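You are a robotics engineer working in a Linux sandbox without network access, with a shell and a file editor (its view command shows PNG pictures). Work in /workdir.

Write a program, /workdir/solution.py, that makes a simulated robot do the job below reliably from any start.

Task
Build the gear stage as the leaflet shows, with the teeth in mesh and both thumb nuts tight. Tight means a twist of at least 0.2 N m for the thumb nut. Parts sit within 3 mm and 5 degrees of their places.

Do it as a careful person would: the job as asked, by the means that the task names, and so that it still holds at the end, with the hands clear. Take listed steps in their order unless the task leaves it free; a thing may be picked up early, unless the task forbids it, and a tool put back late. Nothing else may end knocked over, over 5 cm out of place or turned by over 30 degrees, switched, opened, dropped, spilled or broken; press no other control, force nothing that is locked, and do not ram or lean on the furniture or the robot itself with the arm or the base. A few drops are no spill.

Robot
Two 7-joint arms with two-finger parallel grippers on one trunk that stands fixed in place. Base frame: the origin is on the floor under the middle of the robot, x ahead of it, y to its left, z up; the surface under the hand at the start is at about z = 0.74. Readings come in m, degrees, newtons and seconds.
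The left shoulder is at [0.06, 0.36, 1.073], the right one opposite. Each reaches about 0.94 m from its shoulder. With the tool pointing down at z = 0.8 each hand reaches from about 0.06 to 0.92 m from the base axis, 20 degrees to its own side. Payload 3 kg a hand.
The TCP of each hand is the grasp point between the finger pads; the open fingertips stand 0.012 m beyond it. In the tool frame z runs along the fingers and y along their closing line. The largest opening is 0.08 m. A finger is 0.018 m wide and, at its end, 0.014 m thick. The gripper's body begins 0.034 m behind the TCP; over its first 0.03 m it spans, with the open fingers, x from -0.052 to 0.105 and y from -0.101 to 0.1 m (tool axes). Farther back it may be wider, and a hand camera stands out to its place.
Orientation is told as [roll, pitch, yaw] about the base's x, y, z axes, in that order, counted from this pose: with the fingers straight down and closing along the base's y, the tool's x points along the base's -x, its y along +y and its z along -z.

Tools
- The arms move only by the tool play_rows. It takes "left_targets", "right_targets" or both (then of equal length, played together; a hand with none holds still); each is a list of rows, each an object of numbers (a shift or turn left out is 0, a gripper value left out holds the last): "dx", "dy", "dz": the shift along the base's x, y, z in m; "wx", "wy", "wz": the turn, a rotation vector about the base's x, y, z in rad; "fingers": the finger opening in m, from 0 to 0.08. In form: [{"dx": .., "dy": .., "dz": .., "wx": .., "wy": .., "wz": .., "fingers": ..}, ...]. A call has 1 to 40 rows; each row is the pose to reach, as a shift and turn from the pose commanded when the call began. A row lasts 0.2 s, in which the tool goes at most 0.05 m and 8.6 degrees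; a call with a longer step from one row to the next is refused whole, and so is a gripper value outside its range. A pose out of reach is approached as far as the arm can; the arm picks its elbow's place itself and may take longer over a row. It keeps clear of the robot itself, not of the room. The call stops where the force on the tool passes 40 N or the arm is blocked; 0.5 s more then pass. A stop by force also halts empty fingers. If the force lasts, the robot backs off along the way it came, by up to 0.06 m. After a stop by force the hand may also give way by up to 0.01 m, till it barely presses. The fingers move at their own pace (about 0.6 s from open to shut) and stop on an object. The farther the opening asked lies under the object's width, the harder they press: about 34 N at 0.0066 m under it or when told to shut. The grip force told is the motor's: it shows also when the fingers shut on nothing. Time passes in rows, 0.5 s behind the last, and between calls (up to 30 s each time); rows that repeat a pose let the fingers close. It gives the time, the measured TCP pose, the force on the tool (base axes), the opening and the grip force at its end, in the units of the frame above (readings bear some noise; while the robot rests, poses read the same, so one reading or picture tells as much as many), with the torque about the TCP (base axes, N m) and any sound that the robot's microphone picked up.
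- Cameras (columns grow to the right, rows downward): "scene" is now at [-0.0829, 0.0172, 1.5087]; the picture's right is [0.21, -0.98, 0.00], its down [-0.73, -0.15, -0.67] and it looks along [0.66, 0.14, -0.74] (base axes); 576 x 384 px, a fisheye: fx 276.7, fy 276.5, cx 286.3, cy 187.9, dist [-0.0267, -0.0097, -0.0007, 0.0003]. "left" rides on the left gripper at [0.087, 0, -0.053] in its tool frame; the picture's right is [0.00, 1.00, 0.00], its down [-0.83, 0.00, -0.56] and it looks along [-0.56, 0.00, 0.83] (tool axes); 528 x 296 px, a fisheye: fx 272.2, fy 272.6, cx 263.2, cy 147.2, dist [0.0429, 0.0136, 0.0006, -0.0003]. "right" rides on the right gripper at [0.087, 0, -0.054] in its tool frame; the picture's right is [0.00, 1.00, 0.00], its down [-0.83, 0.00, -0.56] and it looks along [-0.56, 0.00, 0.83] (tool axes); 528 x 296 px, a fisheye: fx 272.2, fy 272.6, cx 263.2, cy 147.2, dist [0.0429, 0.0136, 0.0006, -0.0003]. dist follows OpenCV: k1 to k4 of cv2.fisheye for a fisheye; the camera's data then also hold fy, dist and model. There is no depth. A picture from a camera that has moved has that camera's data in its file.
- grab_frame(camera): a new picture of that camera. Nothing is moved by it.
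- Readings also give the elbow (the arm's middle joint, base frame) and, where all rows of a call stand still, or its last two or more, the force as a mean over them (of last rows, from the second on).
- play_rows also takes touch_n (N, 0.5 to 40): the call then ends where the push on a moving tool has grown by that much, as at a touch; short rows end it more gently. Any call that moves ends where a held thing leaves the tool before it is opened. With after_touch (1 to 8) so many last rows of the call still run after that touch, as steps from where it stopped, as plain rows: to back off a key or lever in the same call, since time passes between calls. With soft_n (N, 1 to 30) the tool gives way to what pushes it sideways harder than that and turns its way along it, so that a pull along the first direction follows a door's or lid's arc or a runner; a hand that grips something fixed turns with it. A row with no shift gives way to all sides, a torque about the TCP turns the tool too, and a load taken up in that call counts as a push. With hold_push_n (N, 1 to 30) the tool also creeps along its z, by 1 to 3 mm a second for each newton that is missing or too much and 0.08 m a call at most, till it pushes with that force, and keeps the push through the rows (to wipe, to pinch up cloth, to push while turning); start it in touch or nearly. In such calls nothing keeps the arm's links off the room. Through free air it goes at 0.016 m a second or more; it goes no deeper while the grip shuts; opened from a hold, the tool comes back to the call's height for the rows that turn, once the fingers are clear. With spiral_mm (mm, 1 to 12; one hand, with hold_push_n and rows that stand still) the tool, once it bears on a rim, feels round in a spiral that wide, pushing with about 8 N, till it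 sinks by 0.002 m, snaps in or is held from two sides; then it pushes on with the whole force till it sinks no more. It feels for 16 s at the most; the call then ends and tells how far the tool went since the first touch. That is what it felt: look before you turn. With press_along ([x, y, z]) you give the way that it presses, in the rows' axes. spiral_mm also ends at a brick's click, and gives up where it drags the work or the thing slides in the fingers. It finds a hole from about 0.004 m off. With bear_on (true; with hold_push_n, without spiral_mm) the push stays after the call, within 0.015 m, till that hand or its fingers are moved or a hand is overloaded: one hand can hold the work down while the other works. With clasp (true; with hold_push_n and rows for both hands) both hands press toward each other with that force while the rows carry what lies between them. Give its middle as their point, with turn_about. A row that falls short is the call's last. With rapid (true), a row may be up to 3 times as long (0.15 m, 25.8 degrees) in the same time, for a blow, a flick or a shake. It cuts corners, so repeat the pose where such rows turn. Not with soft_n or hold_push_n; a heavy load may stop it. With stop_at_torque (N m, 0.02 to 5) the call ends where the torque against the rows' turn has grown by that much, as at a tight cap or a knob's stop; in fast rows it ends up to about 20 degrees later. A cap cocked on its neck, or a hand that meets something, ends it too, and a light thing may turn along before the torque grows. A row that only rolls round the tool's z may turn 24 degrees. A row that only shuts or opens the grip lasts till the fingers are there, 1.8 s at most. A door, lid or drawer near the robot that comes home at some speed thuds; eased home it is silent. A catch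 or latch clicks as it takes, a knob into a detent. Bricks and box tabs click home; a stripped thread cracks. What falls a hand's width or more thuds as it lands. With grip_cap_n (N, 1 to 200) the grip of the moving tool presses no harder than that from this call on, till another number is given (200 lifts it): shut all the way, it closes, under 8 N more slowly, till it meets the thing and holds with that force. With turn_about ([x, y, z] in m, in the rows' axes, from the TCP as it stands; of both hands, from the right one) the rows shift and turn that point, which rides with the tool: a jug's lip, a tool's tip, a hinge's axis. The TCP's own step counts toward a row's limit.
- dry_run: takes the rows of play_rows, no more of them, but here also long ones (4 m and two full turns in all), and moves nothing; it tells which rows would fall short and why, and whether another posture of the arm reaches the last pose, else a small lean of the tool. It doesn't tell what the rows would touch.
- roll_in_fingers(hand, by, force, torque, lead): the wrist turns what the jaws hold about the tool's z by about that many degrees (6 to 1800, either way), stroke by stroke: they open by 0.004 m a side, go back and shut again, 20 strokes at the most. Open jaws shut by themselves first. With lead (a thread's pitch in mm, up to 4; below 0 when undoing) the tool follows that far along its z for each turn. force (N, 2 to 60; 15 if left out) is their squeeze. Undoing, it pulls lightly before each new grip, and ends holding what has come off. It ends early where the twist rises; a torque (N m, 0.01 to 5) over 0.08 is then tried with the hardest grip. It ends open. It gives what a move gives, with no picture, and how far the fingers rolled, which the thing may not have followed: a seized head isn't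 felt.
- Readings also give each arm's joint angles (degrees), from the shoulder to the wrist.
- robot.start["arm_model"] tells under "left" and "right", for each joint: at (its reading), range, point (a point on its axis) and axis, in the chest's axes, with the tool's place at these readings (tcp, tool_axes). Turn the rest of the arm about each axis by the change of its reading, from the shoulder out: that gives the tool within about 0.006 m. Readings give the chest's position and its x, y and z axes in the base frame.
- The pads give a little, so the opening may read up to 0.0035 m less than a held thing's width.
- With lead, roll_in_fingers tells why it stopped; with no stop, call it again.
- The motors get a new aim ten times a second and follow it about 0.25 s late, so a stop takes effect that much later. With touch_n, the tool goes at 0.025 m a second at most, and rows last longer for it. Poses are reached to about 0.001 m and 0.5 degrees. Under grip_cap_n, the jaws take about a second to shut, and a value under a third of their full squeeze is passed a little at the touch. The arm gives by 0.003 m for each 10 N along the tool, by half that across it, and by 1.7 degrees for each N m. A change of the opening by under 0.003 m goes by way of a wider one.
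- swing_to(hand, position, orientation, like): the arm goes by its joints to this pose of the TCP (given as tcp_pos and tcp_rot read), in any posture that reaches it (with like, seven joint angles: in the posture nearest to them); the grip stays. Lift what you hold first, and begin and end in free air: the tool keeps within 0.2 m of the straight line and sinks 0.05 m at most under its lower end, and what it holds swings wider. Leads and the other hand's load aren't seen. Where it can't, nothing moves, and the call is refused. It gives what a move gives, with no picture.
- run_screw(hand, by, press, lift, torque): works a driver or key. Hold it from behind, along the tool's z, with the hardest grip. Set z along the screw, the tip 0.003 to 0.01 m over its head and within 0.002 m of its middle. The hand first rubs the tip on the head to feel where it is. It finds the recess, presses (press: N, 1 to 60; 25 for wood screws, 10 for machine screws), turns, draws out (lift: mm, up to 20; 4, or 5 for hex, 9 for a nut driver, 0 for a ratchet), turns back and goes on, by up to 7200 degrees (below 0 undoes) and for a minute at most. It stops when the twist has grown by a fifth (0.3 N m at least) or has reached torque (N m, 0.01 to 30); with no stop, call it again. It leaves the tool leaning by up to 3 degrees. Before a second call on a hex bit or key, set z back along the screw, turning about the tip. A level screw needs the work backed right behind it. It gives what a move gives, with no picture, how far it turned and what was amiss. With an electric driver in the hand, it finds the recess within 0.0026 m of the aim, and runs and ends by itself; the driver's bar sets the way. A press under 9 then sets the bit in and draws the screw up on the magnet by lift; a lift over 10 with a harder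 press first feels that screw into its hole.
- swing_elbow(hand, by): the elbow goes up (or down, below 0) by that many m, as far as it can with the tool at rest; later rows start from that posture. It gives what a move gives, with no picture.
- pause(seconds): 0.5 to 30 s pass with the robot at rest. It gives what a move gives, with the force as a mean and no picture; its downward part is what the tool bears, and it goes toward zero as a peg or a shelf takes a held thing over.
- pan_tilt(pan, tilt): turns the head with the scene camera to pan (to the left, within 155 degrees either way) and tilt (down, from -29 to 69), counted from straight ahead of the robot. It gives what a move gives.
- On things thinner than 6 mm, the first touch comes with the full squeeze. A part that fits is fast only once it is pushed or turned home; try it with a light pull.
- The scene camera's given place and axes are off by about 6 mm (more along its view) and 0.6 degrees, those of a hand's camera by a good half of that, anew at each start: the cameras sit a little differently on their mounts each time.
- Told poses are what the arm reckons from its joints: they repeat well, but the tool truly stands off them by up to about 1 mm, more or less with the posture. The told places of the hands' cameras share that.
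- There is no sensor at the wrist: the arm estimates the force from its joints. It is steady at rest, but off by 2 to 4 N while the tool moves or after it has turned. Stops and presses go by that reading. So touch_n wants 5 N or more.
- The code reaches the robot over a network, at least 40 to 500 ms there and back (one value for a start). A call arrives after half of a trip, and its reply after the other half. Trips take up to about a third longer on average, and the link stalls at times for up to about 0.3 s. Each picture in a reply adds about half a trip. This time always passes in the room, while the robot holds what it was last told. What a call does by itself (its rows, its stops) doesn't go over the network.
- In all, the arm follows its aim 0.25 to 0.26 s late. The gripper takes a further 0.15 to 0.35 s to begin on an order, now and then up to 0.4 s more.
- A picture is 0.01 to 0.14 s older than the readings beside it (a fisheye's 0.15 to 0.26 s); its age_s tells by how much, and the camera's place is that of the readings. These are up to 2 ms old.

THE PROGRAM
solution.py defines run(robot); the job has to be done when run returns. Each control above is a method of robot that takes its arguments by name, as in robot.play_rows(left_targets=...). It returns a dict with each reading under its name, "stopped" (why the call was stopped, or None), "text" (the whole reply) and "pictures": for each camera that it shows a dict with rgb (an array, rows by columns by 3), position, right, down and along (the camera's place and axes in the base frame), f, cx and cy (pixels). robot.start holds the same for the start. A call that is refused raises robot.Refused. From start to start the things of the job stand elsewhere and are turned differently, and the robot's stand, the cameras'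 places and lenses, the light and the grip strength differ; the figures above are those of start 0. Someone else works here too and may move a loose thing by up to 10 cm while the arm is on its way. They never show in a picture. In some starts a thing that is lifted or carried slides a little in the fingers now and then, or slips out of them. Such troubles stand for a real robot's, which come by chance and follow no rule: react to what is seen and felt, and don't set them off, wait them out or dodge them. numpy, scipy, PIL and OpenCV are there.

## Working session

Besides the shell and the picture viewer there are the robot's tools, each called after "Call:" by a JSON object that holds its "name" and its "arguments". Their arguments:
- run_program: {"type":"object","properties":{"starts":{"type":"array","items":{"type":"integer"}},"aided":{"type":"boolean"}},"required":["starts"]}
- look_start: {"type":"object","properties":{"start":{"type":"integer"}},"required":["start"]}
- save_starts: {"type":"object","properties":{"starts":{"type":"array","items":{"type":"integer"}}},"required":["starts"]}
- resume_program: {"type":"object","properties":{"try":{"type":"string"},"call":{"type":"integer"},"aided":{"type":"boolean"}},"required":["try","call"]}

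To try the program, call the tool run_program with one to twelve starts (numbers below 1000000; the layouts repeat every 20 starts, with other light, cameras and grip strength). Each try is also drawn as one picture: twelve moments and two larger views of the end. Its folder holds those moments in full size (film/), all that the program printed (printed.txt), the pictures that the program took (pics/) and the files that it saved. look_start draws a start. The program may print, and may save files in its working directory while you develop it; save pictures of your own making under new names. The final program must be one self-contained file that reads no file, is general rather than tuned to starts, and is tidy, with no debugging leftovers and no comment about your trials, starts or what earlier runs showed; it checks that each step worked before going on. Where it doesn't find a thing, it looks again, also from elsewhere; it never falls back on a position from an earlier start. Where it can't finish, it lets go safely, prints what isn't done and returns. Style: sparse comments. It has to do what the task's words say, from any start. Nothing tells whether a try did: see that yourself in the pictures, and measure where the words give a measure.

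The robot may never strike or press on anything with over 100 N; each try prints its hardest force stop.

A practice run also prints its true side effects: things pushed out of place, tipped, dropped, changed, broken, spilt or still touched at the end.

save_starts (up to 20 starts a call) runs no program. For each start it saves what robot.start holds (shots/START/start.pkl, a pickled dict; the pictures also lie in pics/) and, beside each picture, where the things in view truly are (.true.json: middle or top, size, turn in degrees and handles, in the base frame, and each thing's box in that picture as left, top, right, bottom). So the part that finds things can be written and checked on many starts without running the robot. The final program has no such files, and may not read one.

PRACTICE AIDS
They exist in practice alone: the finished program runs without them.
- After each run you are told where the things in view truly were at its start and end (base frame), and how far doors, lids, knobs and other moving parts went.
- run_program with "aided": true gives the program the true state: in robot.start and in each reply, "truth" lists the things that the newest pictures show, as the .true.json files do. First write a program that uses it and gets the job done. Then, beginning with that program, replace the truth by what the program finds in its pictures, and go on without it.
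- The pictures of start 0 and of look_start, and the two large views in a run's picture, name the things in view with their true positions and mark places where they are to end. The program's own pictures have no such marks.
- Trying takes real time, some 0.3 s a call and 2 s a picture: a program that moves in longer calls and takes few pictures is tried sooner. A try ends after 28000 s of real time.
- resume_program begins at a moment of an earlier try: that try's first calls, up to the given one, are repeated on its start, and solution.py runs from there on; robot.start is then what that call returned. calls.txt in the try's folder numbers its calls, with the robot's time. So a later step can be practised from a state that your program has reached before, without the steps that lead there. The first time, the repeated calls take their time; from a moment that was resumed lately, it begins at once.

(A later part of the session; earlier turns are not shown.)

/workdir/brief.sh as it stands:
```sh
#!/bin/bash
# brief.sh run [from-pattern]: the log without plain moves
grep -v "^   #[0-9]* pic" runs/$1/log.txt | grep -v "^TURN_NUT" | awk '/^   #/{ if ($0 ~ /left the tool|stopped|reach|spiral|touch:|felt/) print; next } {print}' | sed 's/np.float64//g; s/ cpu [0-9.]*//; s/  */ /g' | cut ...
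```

Call:
{"name": "run_program", "arguments": {"starts": [134,127,128,129,133,135], "aided": true}}

```text
start 134: the program ran to its end; ended at 1196 s after 617 calls; force stops 0; side effects: none; picture: runs/043_start134/film.png
truly, at the start (base frame, m): axle pin middle [0.54, 0.14, 0.778], turned -90.0 degrees; axle pin middle [0.54, 0.19, 0.778], turned -90.0 degrees; axle pin middle [0.54, 0.24, 0.778], turned -90.0 degrees; brass pinion middle [0.464, -0.205, 0.754], turned 115.0 degrees; double gear middle [0.298, 0.089, 0.756], turned 118.0 degrees; output gear middle [0.442, -0.369, 0.756], turned -46.0 degrees; short spacer middle [0.317, -0.185, 0.754], turned 66.0 degrees; short spacer middle [0.587, -0.128, 0.754], turned -44.0 degrees; long spacer middle [0.419, 0.322, 0.751], turned -85.0 degrees; bridge bar middle [0.535, -0.03, 0.765], turned -90.0 degrees; thumb nut middle [0.591, -0.328, 0.757], turned 125.0 degrees; thumb nut middle [0.316, -0.014, 0.757], turned 28.0 degrees; gear stage leaflet middle [0.777, 0.014, 0.873], turned -106.0 degrees; gear plate middle [0.405, -0.03, 0.79], turned -90.0 degrees; gear kit board middle [0.455, -0.03, 0.754], turned -90.0 degrees
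truly, at the end (base frame, m): axle pin middle [0.405, 0.012, 0.792], turned -32.0 degrees; axle pin middle [0.405, -0.03, 0.792], turned -105.0 degrees; axle pin middle [0.405, -0.073, 0.792], turned -121.0 degrees; brass pinion middle [0.405, 0.012, 0.782], turned 118.0 degrees; double gear middle [0.405, -0.031, 0.787], turned 128.0 degrees; output gear middle [0.405, -0.073, 0.798], turned -58.0 degrees; long spacer middle [0.405, 0.012, 0.798], turned -68.0 degrees; bridge bar middle [0.405, -0.031, 0.814], turned -90.0 degrees; thumb nut middle [0.405, -0.118, 0.833], turned 119.0 degrees; thumb nut middle [0.405, 0.058, 0.833], turned 30.0 degrees
(drop pin)
pin: the pin is not in the fingers
(drop double gear)
double gear: the double gear is not in the fingers
(drop long spacer)
long spacer: the long spacer is not in the fingers
(drop bar)
bar: the bar is not in the fingers
(drop nut)
nut: the nut is not in the fingers
The gear stage is built.
t 1196 calls 617 pics 160 cpu 129 mem 611

start 127: the program ran to its end; ended at 1191 s after 714 calls; force stops 0; side effects: none; picture: runs/043_start127/film.png
truly, at the start (base frame, m): axle pin middle [0.59, 0.19, 0.778], turned -90.0 degrees; axle pin middle [0.59, 0.24, 0.778], turned -90.0 degrees; axle pin middle [0.59, 0.29, 0.778], turned -90.0 degrees; brass pinion middle [0.632, 0.146, 0.754], turned -170.0 degrees; double gear middle [0.445, 0.228, 0.759], turned -56.0 degrees; output gear middle [0.404, -0.245, 0.759], turned -144.0 degrees; short spacer middle [0.523, -0.051, 0.754], turned -176.0 degrees; short spacer middle [0.545, 0.18, 0.754], turned 55.0 degrees; long spacer middle [0.566, 0.352, 0.751], turned 140.0 degrees; bridge bar middle [0.585, 0.02, 0.765], turned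 -90.0 degrees; thumb nut middle [0.59, -0.308, 0.752], turned 66.0 degrees; thumb nut middle [0.328, -0.12, 0.748], turned -114.0 degrees; gear stage leaflet middle [0.798, -0.051, 0.873], turned -85.0 degrees; gear plate middle [0.455, 0.02, 0.79], turned -90.0 degrees; gear kit board middle [0.505, 0.02, 0.754], turned -90.0 degrees
truly, at the end (base frame, m): axle pin middle [0.455, 0.062, 0.792], turned -105.0 degrees; axle pin middle [0.455, 0.02, 0.792], turned -151.0 degrees; axle pin middle [0.455, -0.022, 0.792], turned -56.0 degrees; brass pinion middle [0.455, 0.062, 0.782], turned 163.0 degrees; double gear middle [0.455, 0.02, 0.787], turned -36.0 degrees; output gear middle [0.456, -0.022, 0.798], turned -166.0 degrees; long spacer middle [0.455, 0.062, 0.798], turned 112.0 degrees; bridge bar middle [0.455, 0.02, 0.814], turned -90.0 degrees; thumb nut middle [0.455, 0.108, 0.833], turned 75.0 degrees; thumb nut middle [0.455, -0.068, 0.833], turned -114.0 degrees
(drop pin)
pin: the pin is not in the fingers
pin: the left hand cannot get at it where it lies
(drop pinion)
pinion: the pinion is not in the fingers
(drop short spacer)
short spacer: the short spacer is not in the fingers
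(drop short spacer)
short spacer: the short spacer is not in the fingers
(drop long spacer)
long spacer: the long spacer is not in the fingers
(drop bar)
bar: the bar is not in the fingers
(drop bar)
bar: the bar is not in the fingers
The gear stage is built.
t 1191 calls 714 pics 179 cpu 150 mem 615

start 128: the program ran to its end; ended at 1652 s after 864 calls; force stops 0; side effects: none; picture: runs/043_start128/film.png
truly, at the start (base frame, m): axle pin middle [0.64, 0.09, 0.778], turned -90.0 degrees; axle pin middle [0.64, 0.14, 0.778], turned -90.0 degrees; axle pin middle [0.64, 0.19, 0.778], turned -90.0 degrees; brass pinion middle [0.389, 0.048, 0.745], turned 30.0 degrees; double gear middle [0.466, 0.193, 0.759], turned 45.0 degrees; output gear middle [0.396, -0.346, 0.756], turned -55.0 degrees; short spacer middle [0.376, -0.061, 0.745], turned 153.0 degrees; short spacer middle [0.512, -0.372, 0.754], turned 147.0 degrees; long spacer middle [0.596, 0.041, 0.76], turned -84.0 degrees; bridge bar middle [0.635, -0.08, 0.765], turned -90.0 degrees; thumb nut middle [0.705, -0.059, 0.75], turned -79.0 degrees; thumb nut middle [0.547, -0.301, 0.757], turned 122.0 degrees; gear plate middle [0.505, -0.08, 0.79], turned -90.0 degrees; gear kit board middle [0.555, -0.08, 0.754], turned -90.0 degrees; gear stage leaflet middle [0.875, -0.141, 0.873], turned -98.0 degrees
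truly, at the end (base frame, m): axle pin middle [0.505, -0.037, 0.792], turned -92.0 degrees; axle pin middle [0.505, -0.08, 0.792], turned -91.0 degrees; axle pin middle [0.505, -0.122, 0.792], turned -45.0 degrees; brass pinion middle [0.505, -0.038, 0.782], turned 170.0 degrees; double gear middle [0.505, -0.08, 0.787], turned 63.0 degrees; output gear middle [0.505, -0.122, 0.798], turned -103.0 degrees; long spacer middle [0.505, -0.038, 0.798], turned -98.0 degrees; bridge bar middle [0.505, -0.079, 0.814], turned -90.0 degrees; thumb nut middle [0.456, 0.158, 0.782], turned -78.0 degrees
(drop pin)
pin: the pin is not in the fingers
pin: the left hand cannot get at it where it lies
(drop pinion)
pinion: the pinion is not in the fingers
(drop short spacer)
short spacer: the short spacer is not in the fingers
(drop short spacer)
short spacer: the short spacer is not in the fingers
(drop double gear)
double gear: the double gear is not in the fingers
(drop long spacer)
long spacer: the long spacer is not in the fingers
(drop nut)
nut: the nut is not in the fingers
Stopped: no nut was found. Not in place: nut, nut.
t 1652 calls 864 pics 239 cpu 222 mem 616

start 129: the program ran to its end; ended at 2157 s after 1283 calls; force stops 0; side effects: none; picture: runs/043_start129/film.png
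truly, at the start (base frame, m): axle pin middle [0.54, 0.19, 0.778], turned -90.0 degrees; axle pin middle [0.54, 0.24, 0.778], turned -90.0 degrees; axle pin middle [0.54, 0.29, 0.778], turned -90.0 degrees; brass pinion middle [0.289, 0.152, 0.745], turned -64.0 degrees; double gear middle [0.685, 0.267, 0.75], turned 10.0 degrees; output gear middle [0.361, -0.229, 0.759], turned 69.0 degrees; short spacer middle [0.569, -0.257, 0.754], turned -14.0 degrees; short spacer middle [0.494, -0.297, 0.754], turned -117.0 degrees; long spacer middle [0.275, -0.124, 0.751], turned -93.0 degrees; bridge bar middle [0.535, 0.02, 0.765], turned -90.0 degrees; thumb nut middle [0.333, -0.042, 0.757], turned 151.0 degrees; thumb nut middle [0.494, -0.345, 0.748], turned -167.0 degrees; gear stage leaflet middle [0.775, -0.021, 0.873], turned -98.0 degrees; gear kit board middle [0.455, 0.02, 0.754], turned -90.0 degrees; gear plate middle [0.405, 0.02, 0.79], turned -90.0 degrees
truly, at the end (base frame, m): axle pin middle [0.405, -0.022, 0.792], turned 151.0 degrees; axle pin middle [0.405, 0.063, 0.792], turned -73.0 degrees; axle pin middle [0.405, 0.02, 0.792], turned -145.0 degrees; brass pinion middle [0.405, 0.063, 0.782], turned -30.0 degrees; double gear middle [0.405, 0.02, 0.787], turned -46.0 degrees; output gear middle [0.405, -0.022, 0.798], turned -9.0 degrees; short spacer middle [0.418, -0.058, 0.771], turned 130.0 degrees; long spacer middle [0.405, 0.063, 0.798], turned -98.0 degrees; bridge bar middle [0.535, 0.02, 0.765], turned -90.0 degrees; thumb nut middle [0.333, -0.042, 0.757], turned 151.0 degrees; thumb nut middle [0.494, -0.345, 0.748], turned -167.0 degrees
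(drop pin)
pin: the pin is not in the fingers
pin: the left hand cannot get at it where it lies
(drop short spacer)
short spacer: the short spacer is not in the fingers
(drop short spacer)
short spacer: the short spacer is not in the fingers
short spacer: the right hand cannot get at it where it lies
short spacer: the left hand cannot get at it where it lies
short spacer: the left hand cannot get at it where it lies
short spacer: the right hand cannot get at it where it lies
short spacer: the right hand cannot get at it where it lies
short spacer: the left hand cannot get at it where it lies
short spacer: the left hand cannot get at it where it lies
double gear: the double gear is not in the fingers
(drop double gear)
double gear: the double gear is not in the fingers
(drop long spacer)
long spacer: the long spacer is not in the fingers
short spacer: the left hand cannot get at it where it lies
short spacer: the right hand cannot get at it where it lies
short spacer: the right hand cannot get at it where it lies
short spacer: the left hand cannot get at it where it lies
short spacer: the right hand cannot get at it where it lies
short spacer: the left hand cannot get at it where it lies
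short spacer: the right hand cannot get at it where it lies
short spacer: the left hand cannot get at it where it lies
short spacer: the right hand cannot get at it where it lies
short spacer: the left hand cannot get at it where it lies
short spacer: the right hand cannot get at it where it lies
short spacer: the left hand cannot get at it where it lies
Stopped: the short spacer would not go in its place. Not in place: short spacer, bar, nut, nut.
t 2157 calls 1283 pics 384 cpu 247 mem 669

start 133: the program ran to its end; ended at 915 s after 567 calls; force stops 0; side effects: none; picture: runs/043_start133/film.png
truly, at the start (base frame, m): axle pin middle [0.64, 0.09, 0.778], turned -90.0 degrees; axle pin middle [0.64, 0.14, 0.778], turned -90.0 degrees; axle pin middle [0.64, 0.19, 0.778], turned -90.0 degrees; brass pinion middle [0.649, 0.247, 0.751], turned -179.0 degrees; double gear middle [0.484, 0.25, 0.757], turned -62.0 degrees; output gear middle [0.549, -0.474, 0.75], turned -113.0 degrees; short spacer middle [0.594, -0.202, 0.754], turned 166.0 degrees; short spacer middle [0.434, -0.082, 0.754], turned 179.0 degrees; long spacer middle [0.388, -0.095, 0.751], turned -14.0 degrees; bridge bar middle [0.635, -0.08, 0.765], turned -90.0 degrees; thumb nut middle [0.688, -0.375, 0.757], turned 170.0 degrees; thumb nut middle [0.524, -0.265, 0.757], turned -123.0 degrees; gear stage leaflet middle [0.852, -0.177, 0.873], turned -91.0 degrees; gear kit board middle [0.555, -0.08, 0.754], turned -90.0 degrees; gear plate middle [0.505, -0.08, 0.79], turned -90.0 degrees
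truly, at the end (base frame, m): axle pin middle [0.505, -0.038, 0.792], turned 135.0 degrees; axle pin middle [0.505, -0.08, 0.792], turned -90.0 degrees; axle pin middle [0.505, -0.122, 0.792], turned -150.0 degrees; brass pinion middle [0.505, -0.038, 0.782], turned 84.0 degrees; double gear middle [0.505, -0.08, 0.787], turned -10.0 degrees; output gear middle [0.505, -0.122, 0.798], turned -143.0 degrees; short spacer middle [0.434, -0.082, 0.754], turned 179.0 degrees; long spacer middle [0.076, -0.199, 0.054], turned -64.0 degrees; bridge bar middle [0.635, -0.08, 0.765], turned -90.0 degrees; thumb nut middle [0.688, -0.375, 0.757], turned 170.0 degrees; thumb nut middle [0.524, -0.265, 0.757], turned -123.0 degrees
(drop pin)
pin: the pin is not in the fingers
(drop pinion)
pinion: the pinion is not in the fingers
short spacer: the short spacer is not in the fingers
(drop short spacer)
short spacer: the short spacer is not in the fingers
(drop short spacer)
short spacer: the short spacer is not in the fingers
(drop double gear)
double gear: the double gear is not in the fingers
(drop long spacer)
long spacer: the long spacer is not in the fingers
Stopped: no long spacer was found. Not in place: long spacer, short spacer, bar, nut, nut.
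t 915 calls 567 pics 147 cpu 99 mem 611

start 135: the program ran to its end; ended at 1059 s after 588 calls; force stops 0; side effects: none; picture: runs/043_start135/film.png
truly, at the start (base frame, m): axle pin middle [0.54, 0.09, 0.778], turned -90.0 degrees; axle pin middle [0.54, 0.14, 0.778], turned -90.0 degrees; axle pin middle [0.54, 0.19, 0.778], turned -90.0 degrees; brass pinion middle [0.504, -0.163, 0.754], turned 110.0 degrees; double gear middle [0.709, 0.231, 0.75], turned 153.0 degrees; output gear middle [0.3, -0.257, 0.756], turned -16.0 degrees; short spacer middle [0.611, -0.32, 0.748], turned 86.0 degrees; short spacer middle [0.618, -0.148, 0.745], turned -152.0 degrees; long spacer middle [0.306, -0.08, 0.751], turned -7.0 degrees; bridge bar middle [0.535, -0.08, 0.765], turned -90.0 degrees; thumb nut middle [0.38, -0.399, 0.757], turned -126.0 degrees; thumb nut middle [0.581, -0.415, 0.753], turned 17.0 degrees; gear kit board middle [0.455, -0.08, 0.754], turned -90.0 degrees; gear plate middle [0.405, -0.08, 0.79], turned -90.0 degrees; gear stage leaflet middle [0.774, -0.121, 0.873], turned -91.0 degrees
truly, at the end (base frame, m): axle pin middle [0.405, -0.038, 0.792], turned 4.0 degrees; axle pin middle [0.405, -0.08, 0.792], turned -90.0 degrees; axle pin middle [0.405, -0.123, 0.792], turned -105.0 degrees; brass pinion middle [0.405, -0.038, 0.782], turned 128.0 degrees; double gear middle [0.404, -0.08, 0.787], turned 29.0 degrees; output gear middle [0.405, -0.123, 0.798], turned 45.0 degrees; short spacer middle [0.412, -0.094, 0.803], turned -72.0 degrees; long spacer middle [0.405, -0.038, 0.798], turned 67.0 degrees; bridge bar middle [0.535, -0.08, 0.765], turned -90.0 degrees; thumb nut middle [0.38,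 -0.399, 0.757], turned -126.0 degrees; thumb nut middle [0.581, -0.415, 0.753], turned 17.0 degrees
(drop pin)
pin: the pin is not in the fingers
(drop pinion)
pinion: the pinion is not in the fingers
(drop double gear)
double gear: the double gear is not in the fingers
(drop long spacer)
long spacer: the long spacer is not in the fingers
(drop short spacer)
short spacer: the short spacer is not in the fingers
Stopped: no short spacer was found. Not in place: short spacer, bar, nut, nut.
t 1059 calls 588 pics 154 cpu 112 mem 604
```

```bash
cd /workdir; for s in 134 127 128 129 133 135; do echo == $s; grep -h "^DROP\|^PLAN_SHOVE" runs/043_start$s/log.txt | sed 's/  */ /g' | cut -c1-190 | uniq | head -22; done
```

```text
== 134
DROP pin at kit [0. 0.042 0.104]
PLAN_SHOVE left pin [0.0977 0.0492 0.0142] lean 90 [0.0963 0.0984 0.0225] [ 0. 0. -196.0319] [-0.0138 -0.0481 0. ] cpu 1.9
DROP double gear at kit [-0.0387 0.042 0.1163]
PLAN_SHOVE left double gear [-0.0526 0.0415 0.0294] lean 22 [-0.054 -0.0055 0.0365] [ 0. 0. -180.] [0. 0.02 0. ] cpu 7.3
DROP long spacer at kit [0.0087 0.236 0.1225]
PLAN_SHOVE left long spacer [0.0104 0.2592 0.02 ] lean 0 [0.0339 0.272 0.0225] [ 0. 0. -60.] [-0.0173 -0.01 0. ] cpu 2.0
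DROP bar at kit [ 0.0173 -0.0001 0.1167]
DROP nut at kit [ 0.1226 -0.2248 0.0843]
PLAN_SHOVE right nut [ 0.1278 -0.2318 0.017 ] lean 0 [ 0.1574 -0.2393 0.0225] [ 0. 0. 73.9681] [-0.0192 0.0055 0. ] cpu 2.1
== 127
DROP pin at kit [0.1208 0.1955 0.1022]
PLAN_SHOVE left pin [0.1347 0.2204 0.0377] lean 0 None cpu 0.1
DROP pinion at kit [0.1521 0.1141 0.0668]
PLAN_SHOVE left pinion [0.1574 0.1171 0.014 ] lean 0 [0.1354 0.1362 0.0225] [ 0. 0. -25.4017] [ 0.0316 -0.015 0. ] cpu 4.5
DROP short spacer at kit [ 0.0336 -0.0566 0.1055]
PLAN_SHOVE left short spacer [ 0.1053 -0.1053 0.0183] lean 90 [ 0.0838 -0.0884 0.0225] [ 0. 0. -145.4017] [ 0.0284 -0.0412 0. ] cpu 3.7
DROP short spacer at kit [ 0.0499 -0.1661 0.1185]
PLAN_SHOVE right short spacer [ 0.05 -0.1661 0.0145] lean 0 [ 0.0735 -0.1787 0.0225] [ 0. 0. 60.] [-0.0173 0.01 0. ] cpu 4.5
DROP long spacer at kit [0.0073 0.0599 0.1225]
PLAN_SHOVE left long spacer [0.0162 0.0817 0.034 ] lean 0 [0.0296 0.0559 0.0381] [ 0. 12. 4.5983] [-0.004 0.0498 0. ] cpu 1.4
DROP bar at kit [0.0258 0.0002 0.113 ]
PLAN_SHOVE right bar [0.0493 0.0042 0.024 ] lean 18 [0.0345 0.1275 0.0381] [-0. 12. 12.4663] [ 0.041 -0.1855 0. ] cpu 5.5
DROP bar at kit [ 0.0375 -0.0592 0.1082]
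PLAN_SHOVE right bar [ 0.0706 -0.0377 0.013 ] lean 0 [ 0.0584 -0.1606 0.0225] [ 0. 0. 174.0976] [0.0154 0.1492 0. ] cpu 1.7
== 128
DROP pin at kit [-0. 0.042 0.104]
PLAN_SHOVE left pin [0.1345 0.2201 0.0374] lean 0 None cpu 0.1
DROP pinion at kit [-0. 0.042 0.1165]
PLAN_SHOVE left pinion [-0.0502 0.0641 0.0219] lean 39 [-0.0253 0.0615 0.0381] [ 0. -12. 0.] [-0.035 0. 0. ] cpu 12.3
DROP short spacer at kit [ 0.0024 -0.119 0.1185]
PLAN_SHOVE right short spacer [ 0.0019 -0.1335 0.0145] lean 0 [ 0.0308 -0.1341 0.0241] [ 0. -12. 111.7699] [-0.0325 -0.013 0. ] cpu 7.3
DROP short spacer at kit [-0.0227 -0.1174 0.1185]
PLAN_SHOVE right short spacer [-0.0312 -0.1426 0.0145] lean 0 [-0.0577 -0.1398 0.0225] [ 0. 0. 81.7699] [ 0.0198 -0.0029 0. ] cpu 6.9
DROP double gear at kit [-0.02 0.1364 0.1285]
PLAN_SHOVE right double gear [-0.0234 0.1479 0.0195] lean 0 [-0.0647 0.1261 0.0241] [ 0. 12. 120.] [0.0433 0.025 0. ] cpu 2.8
DROP long spacer at kit [0.018 0.0578 0.1089]
PLAN_SHOVE right long spacer [0.0267 0.0659 0.034 ] lean 0 [0.0369 0.0396 0.0381] [ 0. -12. 180.] [0. 0.02 0. ] cpu 32.2
DROP nut at kit [ 0.0053 -0.1046 0.1224]
PLAN_SHOVE right nut [ 0.0056 -0.1309 0.017 ] lean 180 [ 0.0376 -0.1289 0.0241] [ 0. 12. -68.2301] [-0.0464 -0.0185 0. ] cpu 5.4
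== 129
DROP pin at kit [0. 0.042 0.104]
PLAN_SHOVE left pin [0.135 0.2194 0.0371] lean 0 None cpu 0.1
PLAN_SHOVE left pin [-0.0006 0.0725 0.0282] lean 90 [-0.0447 0.0658 0.0381] [ 0. -12. -8.5726] [ 0.0198 -0.003 0. ] cpu 2.8
DROP short spacer at kit [-0. -0.042 0.1165]
PLAN_SHOVE right short spacer [ 0.0893 -0.3172 0.0145] lean 0 [ 0.1101 -0.334 0.0225] [ 0. 0. 51.4274] [-0.0156 0.0125 0. ] cpu 2.1
DROP short spacer at kit [-0. -0.042 0.1185]
PLAN_SHOVE right short spacer [ 0.0079 -0.0711 0.0323] lean 90 None cpu 0.3
PLAN_SHOVE left short spacer [ 0.0078 -0.0713 0.0323] lean 90 None cpu 0.4
PLAN_SHOVE left short spacer [ 0.0083 -0.0713 0.0317] lean 90 None cpu 0.3
PLAN_SHOVE right short spacer [ 0.0072 -0.0721 0.0323] lean 90 None cpu 0.4
PLAN_SHOVE right short spacer [ 0.0067 -0.0711 0.0317] lean 90 None cpu 0.2
PLAN_SHOVE left short spacer [ 0.0079 -0.0709 0.0317] lean 90 None cpu 0.2
PLAN_SHOVE left short spacer [ 0.008 -0.0713 0.0323] lean 90 None cpu 0.3
DROP double gear at kit [0.2024 0.1524 0.0794]
PLAN_SHOVE left double gear [0.2191 0.161 0.0139] lean 9 [0.2112 0.1203 0.0142] [ 0. 0. -98.5726] [0.003 0.0198 0. ] cpu 1.8
DROP long spacer at kit [-0.1195 -0.1285 0.0673]
PLAN_SHOVE left long spacer [-0.1294 -0.1422 0.011 ] lean 0 [-0.1519 -0.1564 0.0135] [ 0. 0. -60.] [0.0303 0.0175 0. ] cpu 1.3
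PLAN_SHOVE left short spacer [-0.0002 0.0425 0.0713] lean 0 None cpu 0.1
PLAN_SHOVE right short spacer [ 0.0131 -0.0775 0.0323] lean 90 None cpu 0.2
PLAN_SHOVE right short spacer [ 0.013 -0.078 0.0319] lean 90 None cpu 0.2
PLAN_SHOVE left short spacer [ 0.0149 -0.0783 0.0317] lean 90 None cpu 0.2
PLAN_SHOVE right short spacer [ 0.0131 -0.078 0.0323] lean 90 None cpu 0.2
== 133
DROP pin at kit [0.0946 0.1316 0.114 ]
PLAN_SHOVE left pin [0.111 0.1477 0.038 ] lean 0 [0.1308 0.1369 0.0225] [ 0. 0. -120.] [-0.0303 0.0175 0. ] cpu 7.9
DROP pinion at kit [0.1098 0.2632 0.1226]
PLAN_SHOVE left pinion [0.0929 0.2162 0.014 ] lean 0 [0.1072 0.1925 0.0225] [ 0. 0. -60.] [-0.0175 0.0303 0. ] cpu 1.5
DROP short spacer at kit [ 0.0375 -0.1083 0.1185]
PLAN_SHOVE right short spacer [ 0.0506 -0.1506 0.0145] lean 0 [ 0.0322 -0.1406 0.0225] [ 0. 0. -30.] [ 0.0173 -0.01 0. ] cpu 5.7
DROP short spacer at kit [ 0.0339 -0.1012 0.1185]
PLAN_SHOVE right short spacer [ 0.0805 -0.1162 0.0177] lean 90 [ 0.0694 -0.0967 0.0225] [ 0. 0. 120.] [ 0.0175 -0.0303 0. ] cpu 6.6
DROP double gear at kit [-0.0153 0.2497 0.1332]
PLAN_SHOVE right double gear [-0.0177 0.2669 0.0195] lean 0 [-0.018 0.2257 0.0225] [ 0. 0. 90.] [0. 0.02 0. ] cpu 1.6
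DROP long spacer at kit [-0. 0.042 0.1205]
== 135
DROP pin at kit [0.0286 0.069 0.114 ]
PLAN_SHOVE left pin [0.0352 0.0761 0.052 ] lean 0 [0.0224 0.0695 0.0851] [ 0. 12. 28.9136] [0.0438 0.0242 0. ] cpu 19.0
DROP pinion at kit [-0. 0.042 0.1165]
PLAN_SHOVE left pinion [0.0167 0.0224 0.0342] lean 28 [-0.0173 0.0213 0.0505] [ 0. 0. -91.0864] [ 0.05 -0.0009 0. ] cpu 0.7
DROP double gear at kit [0.2211 0.2264 0.0843]
PLAN_SHOVE left double gear [0.2687 0.2744 0.0105] lean 0 [0.2352 0.2991 0.0135] [ 0. 0. -31.0864] [ 0.0171 -0.0103 0. ] cpu 1.8
DROP long spacer at kit [-0. 0.042 0.1205]
DROP short spacer at kit [ 0.0013 -0.0182 0.1185]
```

```bash
cd /workdir; ./brief.sh 043_start133 170 | awk '/^DROP long/{f=1} f' | head -24; echo ======; ./brief.sh 043_start135 170 | awk '/^DROP short/{f=1} f' | head -50; echo ======; ./brief.sh 043_start128 170 | awk '/^DROP nut/{f=1} f' | head -50
```

```text
DROP long spacer at kit [-0. 0.042 0.1205]
TROUBLE long spacer the long spacer is not in the fingers
FIT_STANDING long spacer 2 -0.2714 [0.0731 0.7091 8.3154] err [429. 161.5 752.3] tilt 90
FIT_STANDING long spacer 2 -0.1779 [ 0.7838 -0.7094 -0.5033] err [429.7 118.1 754.5] tilt 90
FIT_STANDING long spacer 2 -0.2883 [ 0.1677 -1.9267 -0.5869] err [429.1 74.9 765.4] tilt 90
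FIT_STANDING long spacer 2 -0.2912 [-0.7308 -1.2456 -2.5381] err [428.3 205.6 764.5] tilt 90
FIT_STANDING long spacer 2 -0.2965 [ 0.9959 -0.8255 1.2107] err [429.8 30. 768.2] tilt 90
FIT_STANDING short spacer 2 -0.3006 [-1.0795 -1.2416 3.4208] err [-1.1 82.6 13.9] tilt 0
FIT_STANDING short spacer 2 -0.2129 [-0.7663 -0.3511 3.2323] err [-0.8 41.5 24.7] tilt 0
FIT_STANDING short spacer 2 -0.2061 [ 0.6477 1.5424 -0.9593] err [ 0.5 1.4 31.5] tilt 0
FIT_STANDING short spacer 2 -0.3131 [-0.4485 -1.4791 4.2339] err [70.6 88.4 65.7] tilt 0
FIT_STANDING short spacer 2 -0.3436 [0.0095 0.7166 8.7567] err [ -0.2 -45.4 42.3] tilt 0
SCAN long spacer
LOCATE 1.2675 [ 0.5049 -0.0802 0.74 ] 0.0799
FIND_PLATE [ 0.5049 -0.08 0.74 ] -0.0384
ATTEMPT long spacer t 798.9
SCAN short spacer 
 short spacer 0.56 [ 0.4339 -0.0821 0.7545] lean 0 err [-0.1 -0.1 0.5] tilt 0
FIT_STANDING short spacer 1 0.5259 [ 0.0145 0.0555 -1.3119] err [-0.1 -0. -0.8] tilt 0
FIT_STANDING long spacer 3 -0.1486 [-0.0973 0.6056 2.5081] err [428.3 160.5 746.5] tilt 90
FIT_STANDING long spacer 3 -0.1992 [ 0.9316 -1.3816 1.4873] err [429.4 116.5 756.5] tilt 90
FIT_STANDING long spacer 3 -0.2091 [-0.3314 -0.0943 1.821 ] err [428.3 75.8 767.8] tilt 90
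FIT_STANDING long spacer 3 -0.287 [ 1.0153 0.4814 -1.2579] err [429.3 206.3 765.7] tilt 90
FIT_STANDING long spacer 3 -0.3052 [-0.0519 1.3079 2.4836] err [428.7 31.2 769.5] tilt 90
======
DROP short spacer at kit [ 0.0013 -0.0182 0.1185]
TROUBLE short spacer the short spacer is not in the fingers
FIT_STANDING long spacer 2 0.1678 [ 0.1979 -0.3187 -12.8365] err [ 0.2 -1. 9.2] tilt 0
FIT_STANDING long spacer 2 -0.1566 [ 1.1032 1.5378 -2.511 ] err [ 1. -41.1 8.5] tilt 0
FIT_STANDING long spacer 2 -0.278 [0.5077 0.4603 0.0846] err [ 0.2 -84.2 22.1] tilt 0
FIT_STANDING long spacer 2 -0.2725 [0.2584 0.2777 1.9337] err [ 0.5 45.6 24.9] tilt 0
FIT_STANDING long spacer 2 -0.2747 [ 0.8959 -0.037 1.4323] err [ 0.5 -130.7 24.4] tilt 0
FIT_STANDING short spacer 2 0.0242 [ 0.6268 -0.5002 -3.162 ] err [-6.3 54.8 8.3] tilt 0
FIT_STANDING short spacer 2 -0.1333 [ 0.6211 -0.308 2.0935] err [-6.5 13. 2.6] tilt 0
FIT_STANDING short spacer 2 -0.2084 [ 0.5035 0.913 -0.55 ] err [ -6.8 -27.8 10.9] tilt 0
FIT_STANDING short spacer 2 -0.3317 [ 0.0615 -0.3785 13.1666] err [ -6.7 100.9 25.7] tilt 0
FIT_STANDING short spacer 2 -0.3387 [-0.1029 0.0413 14.6756] err [ -7.5 -74.6 27.2] tilt 0
SCAN short spacer 
 long spacer 0.22 [ 0.4052 -0.039 0.8072] lean 0 err [ 0.2 -1. 9.2] tilt 0
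LOCATE 1.3327 [ 0.4053 -0.0813 0.74 ] -0.1572
FIND_PLATE [ 0.4054 -0.0802 0.74 ] -0.1682
ATTEMPT short spacer t 875.3
SCAN short spacer
FIT_STANDING long spacer 2 -0.1017 [-0.6712 0.0248 1.7383] err [-0.1 -0.2 23.7] tilt 0
FIT_STANDING short spacer 2 0.1205 [-0.3026 -1.2731 -5.4451] err [-6.8 54.5 6.1] tilt 0
SCAN long spacer 
 short spacer 0.18 [ 0.4054 -0.0385 0.8071] lean 8 err [-6.6 55.5 4.1] tilt 0
FIT_STANDING long spacer 2 0.1856 [ -0.065 -0.4026 -12.7344] err [ 0.5 -0.6 9.3] tilt 0
FIT_STANDING short spacer 2 0.1378 [-0.4623 -1.0215 -8.2723] err [-6.9 54.7 3.2] tilt 0
SCAN long spacer 
 long spacer 0.24 [ 0.4055 -0.0386 0.8073] lean 0 err [ 0.5 -0.6 9.3] tilt 0
FIT_STANDING long spacer 2 0.148 [ -0.2248 -0.4217 -13.6418] err [ 0.3 -0.7 8.4] tilt 0
FIT_STANDING short spacer 2 0.0954 [-0.5482 -0.6394 -8.7366] err [-7. 55.1 2.8] tilt 0
SCAN long spacer
FIT_STANDING long spacer 3 0.1072 [ -0.1572 -0.1314 -12.0854] err [0.4 0.2 9.9] tilt 0
FIT_STANDING long spacer 3 -0.042 [ 0.9844 -1.4731 3.6463] err [ 1.7 -43.1 14.6] tilt 0
FIT_STANDING long spacer 3 -0.1177 [-0.5941 0.7142 -0.2156] err [ 0.3 -82.9 21.8] tilt 0
FIT_STANDING long spacer 3 -0.3221 [ 0.6343 -0.0903 -3.2194] err [ 1.1 46.3 19.8] tilt 0
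FIT_STANDING long spacer 3 -0.282 [-1.3064 -0.6713 -2.5121] err [ -0.3 -130.3 20.5] tilt 0
FIT_STANDING short spacer 3 0.1885 [-0.1544 -0.6653 -8.8209] err [-6.6 55.7 2.7] tilt 0
FIT_STANDING short spacer 3 -0.0927 [ 0.5432 -1.3975 10.4036] err [-5.7 13. 10.9] tilt 0
FIT_STANDING short spacer 3 -0.0817 [-0.7391 0.1365 -3.3551] err [ -6.9 -27.5 8.1] tilt 0
FIT_STANDING short spacer 3 -0.3487 [ 0.146 -1.4074 8.5717] err [ -6.4 101. 21.1] tilt 0
FIT_STANDING short spacer 3 -0.3259 [-1.429 -0.3349 8.0769] err [ -7.4 -74. 20.6] tilt 0
SCAN short spacer 
 short spacer 0.14 [ 0.4054 -0.0383 0.8057] lean 0 err [-6.6 55.7 2.7] tilt 0
FIT_STANDING long spacer 2 -0.0359 [ 0.0873 -0.0011 -1.6944] err [ 0.7 0.4 20.3] tilt 0
FIT_STANDING short spacer 2 0.1406 [-0.4837 -0.3515 -9.2517] err [-6.9 56. 2.2] tilt 0
SCAN short spacer
FIT_STANDING long spacer 6 0.0858 [ -0.1116 0.0946 -13.0488] err [ 0.4 -0.2 9. ] tilt 0
FIT_STANDING long spacer 6 -0.0183 [-0.535 -0.0079 -1.8389] err [ -0.1 -42.3 9.2] tilt 0
FIT_STANDING long spacer 6 -0.1848 [ 0.2471 0.6133 -1.5419] err [ 0.5 -83.6 20.5] tilt 0
FIT_STANDING long spacer 4 -0.3099 [ 1.3094 0.0702 -1.1555] err [ 2. 45.8 21.8] tilt 0
FIT_STANDING long spacer 4 -0.2657 [ 1.1271 -0.9527 -1.5474] err [ 1.3 -131.2 21.5] tilt 0
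FIT_STANDING short spacer 6 0.0944 [-0.243 0.0775 -8.9147] err [-6.7 55.8 2.6] tilt 0
======
DROP nut at kit [ 0.0053 -0.1046 0.1224]
TROUBLE nut the nut is not in the fingers
FIT_STANDING nut 2 -0.0854 [-0.344 -0.377 -2.6777] err [-5.8 42.6 66.3] tilt 180
SCAN nut 
 nut 0.50 [ 0.5098 -0.2113 0.757 ] lean 180 err [-0.2 -0.3 -0. ] tilt 180 
 nut 0.09 [ 0.5381 -0.1808 0.7725] lean 22 err [28.1 30.2 15.5] tilt 180
LOCATE 1.1759 [ 0.5047 -0.0801 0.74 ] -0.025
FIND_PLATE [ 0.5048 -0.0801 0.74 ] -0.2266
ATTEMPT nut t 1119.0
SCAN nut 
 nut 0.51 [ 0.5099 -0.211 0.757 ] lean 180 err [-0.1 -0. -0. ] tilt 180
FIT_STANDING nut 1 0.5367 [-0.0378 -0.0254 -1.8931] err [-0.1 -0.1 -1.9] tilt 180
FORCED SHOVE nut
CHOOSE_GRASP right nut 1.2174 False [-0.004 0. 0.0085] 0.0396 [ 0.4665 -0.2326 0.7653] [ 0. 52.5 -45. ]
PLAN_SHOVE right nut [ 0.0056 -0.1309 0.017 ] lean 180 [ 0.0376 -0.1289 0.0241] [ 0. 12. -68.2301] [-0.0464 -0.0185 0. ]
AGAIN nut
ATTEMPT nut t 1148.6
SCAN nut 
 nut 0.49 [ 0.4649 -0.2303 0.757 ] lean 180 err [-0.1 -0.3 -0. ] tilt 180
FIT_STANDING nut 1 0.4653 [ 0.152 -0.0216 -1.7339] err [ 0. -0.3 -1.7] tilt 180
CHOOSE_GRASP right nut 1.2479 False [-0.004 0. 0.0085] 0.0396 [ 0.4679 -0.2333 0.7653] [ 0. 52.5 -45. ]
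 #606 t1179 r {'touch_n': 6} [0.4479, 0.1571, 0.7692] [0.0, -25.7, 15.0] 0.0244 [-1.4, 1.1, 1.1] q3 5.8 ez 1.2551 stopped in row 7 (right hand): the force on the tool cha
AGAIN nut
ATTEMPT nut t 1182.9
SCAN nut 
 nut 0.16 [0.4572 0.1552 0.7619] lean 90 err [ 4.2 -3.8 -0.1] tilt 90
SCAN nut 
 nut 0.22 [0.4579 0.1593 0.7619] lean 90 err [ 4.9 0.3 -0.1] tilt 90
SCAN nut 
 nut 0.15 [0.4537 0.1605 0.7632] lean 67 err [0.7 1.5 1.2] tilt 90
SCAN nut 
 nut 0.14 [0.4517 0.1581 0.7619] lean 90 err [-1.3 -0.9 -0.1] tilt 90 
 nut 0.10 [0.4765 0.0207 0.7759] lean 90 err [ 23.5 -138.3 13.9] tilt 90
SCAN nut 
 nut 0.35 [ 0.7056 -0.059 0.7493] lean 11 err [-0.4 -0. -0.7] tilt 13
FIT_STANDING nut 1 0.3281 [ 0.2242 -0.599 -1.3679] err [-0.1 -0.6 -2. ] tilt 13
CHOOSE_GRASP right nut 0.5608 False [0.0043 0. 0.0065] 0.0396 [ 0.7103 -0.0589 0.7556] [-0. 3.1523 1.9916]
 #637 t1233 r {'touch_n': 6} [0.458, 0.1631, 0.7887] [0.4, -8.0, -0.1] 0.0247 [-0.4, 0.3, 2.5] q3 18.0 ez 1.2522 stopped in row 3 (right hand): the force on the tool chan
AGAIN nut
ATTEMPT nut t 1236.4
OFFSET [ 0.4688 3.5489 -0.6507] 0.007
SCAN nut 
 nut 0.19 [0.4533 0.1579 0.7619] lean 90 err [ 0.3 -0.1 -0.1] tilt 90
SCAN nut 
 nut 0.22 [0.4372 0.1558 0.7593] lean 30 err [-15.8 -2.2 -2.7] tilt 90
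SCAN nut 
 nut 0.19 [0.4379 0.1558 0.7617] lean 36 err [-15.1 -2.2 -0.3] tilt 90
SCAN nut 
 nut 0.06 [0.451 0.1565 0.7614] lean 38 err [-2. -1.5 -0.6] tilt 90
SCAN nut 
```

```bash
cd /workdir; ls; wc -l src/*.py; cat build.sh
```

```text
barlog.sh
both.sh
brief.sh
build.sh
calall.py
collect.py
d_back.py
d_bar.py
d_flip.py
d_nonuts.py
d_offset.py
d_pins.py
d_scramble.py
d_shove.py
d_slide.py
d_tight.py
d_wrist.py
d_wrist2.py
dev.py
devhook.py
droppins.py
drops.py
evalbar.py
evalclose.py
evalfalse.py
evalflip.py
evalfollow.py
evalheld.py
evalpins.py
evalpins2.py
evalplan.py
evalrefit.py
evalseat.py
evalseated.py
evalshove.py
evalsurvey.py
lib0.py
mkparts.py
mont.py
nut1.py
pecks.py
pics
platefit.py
probe.py
probe2.py
runs
sheet.py
shots
showclose.py
showpins.py
solution.py
src
start0
tmp
twists.sh
vis0.py
  126 src/a_geom.py
   99 src/b_room.py
  199 src/c_view.py
   98 src/d_kit.py
  268 src/e_parts.py
  158 src/f_hand.py
  368 src/g_plan.py
  600 src/h_job.py
 1916 total
#!/bin/bash
cd /workdir; cat src/*.py > solution.py; [ "$1" = final ] || cat devhook.py $@ >> solution.py; python3 -c "import ast;ast.parse(open('solution.py').read())"; python3 -m pyflakes solution.py 2>/dev/null | head; wc -l solution.py
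```

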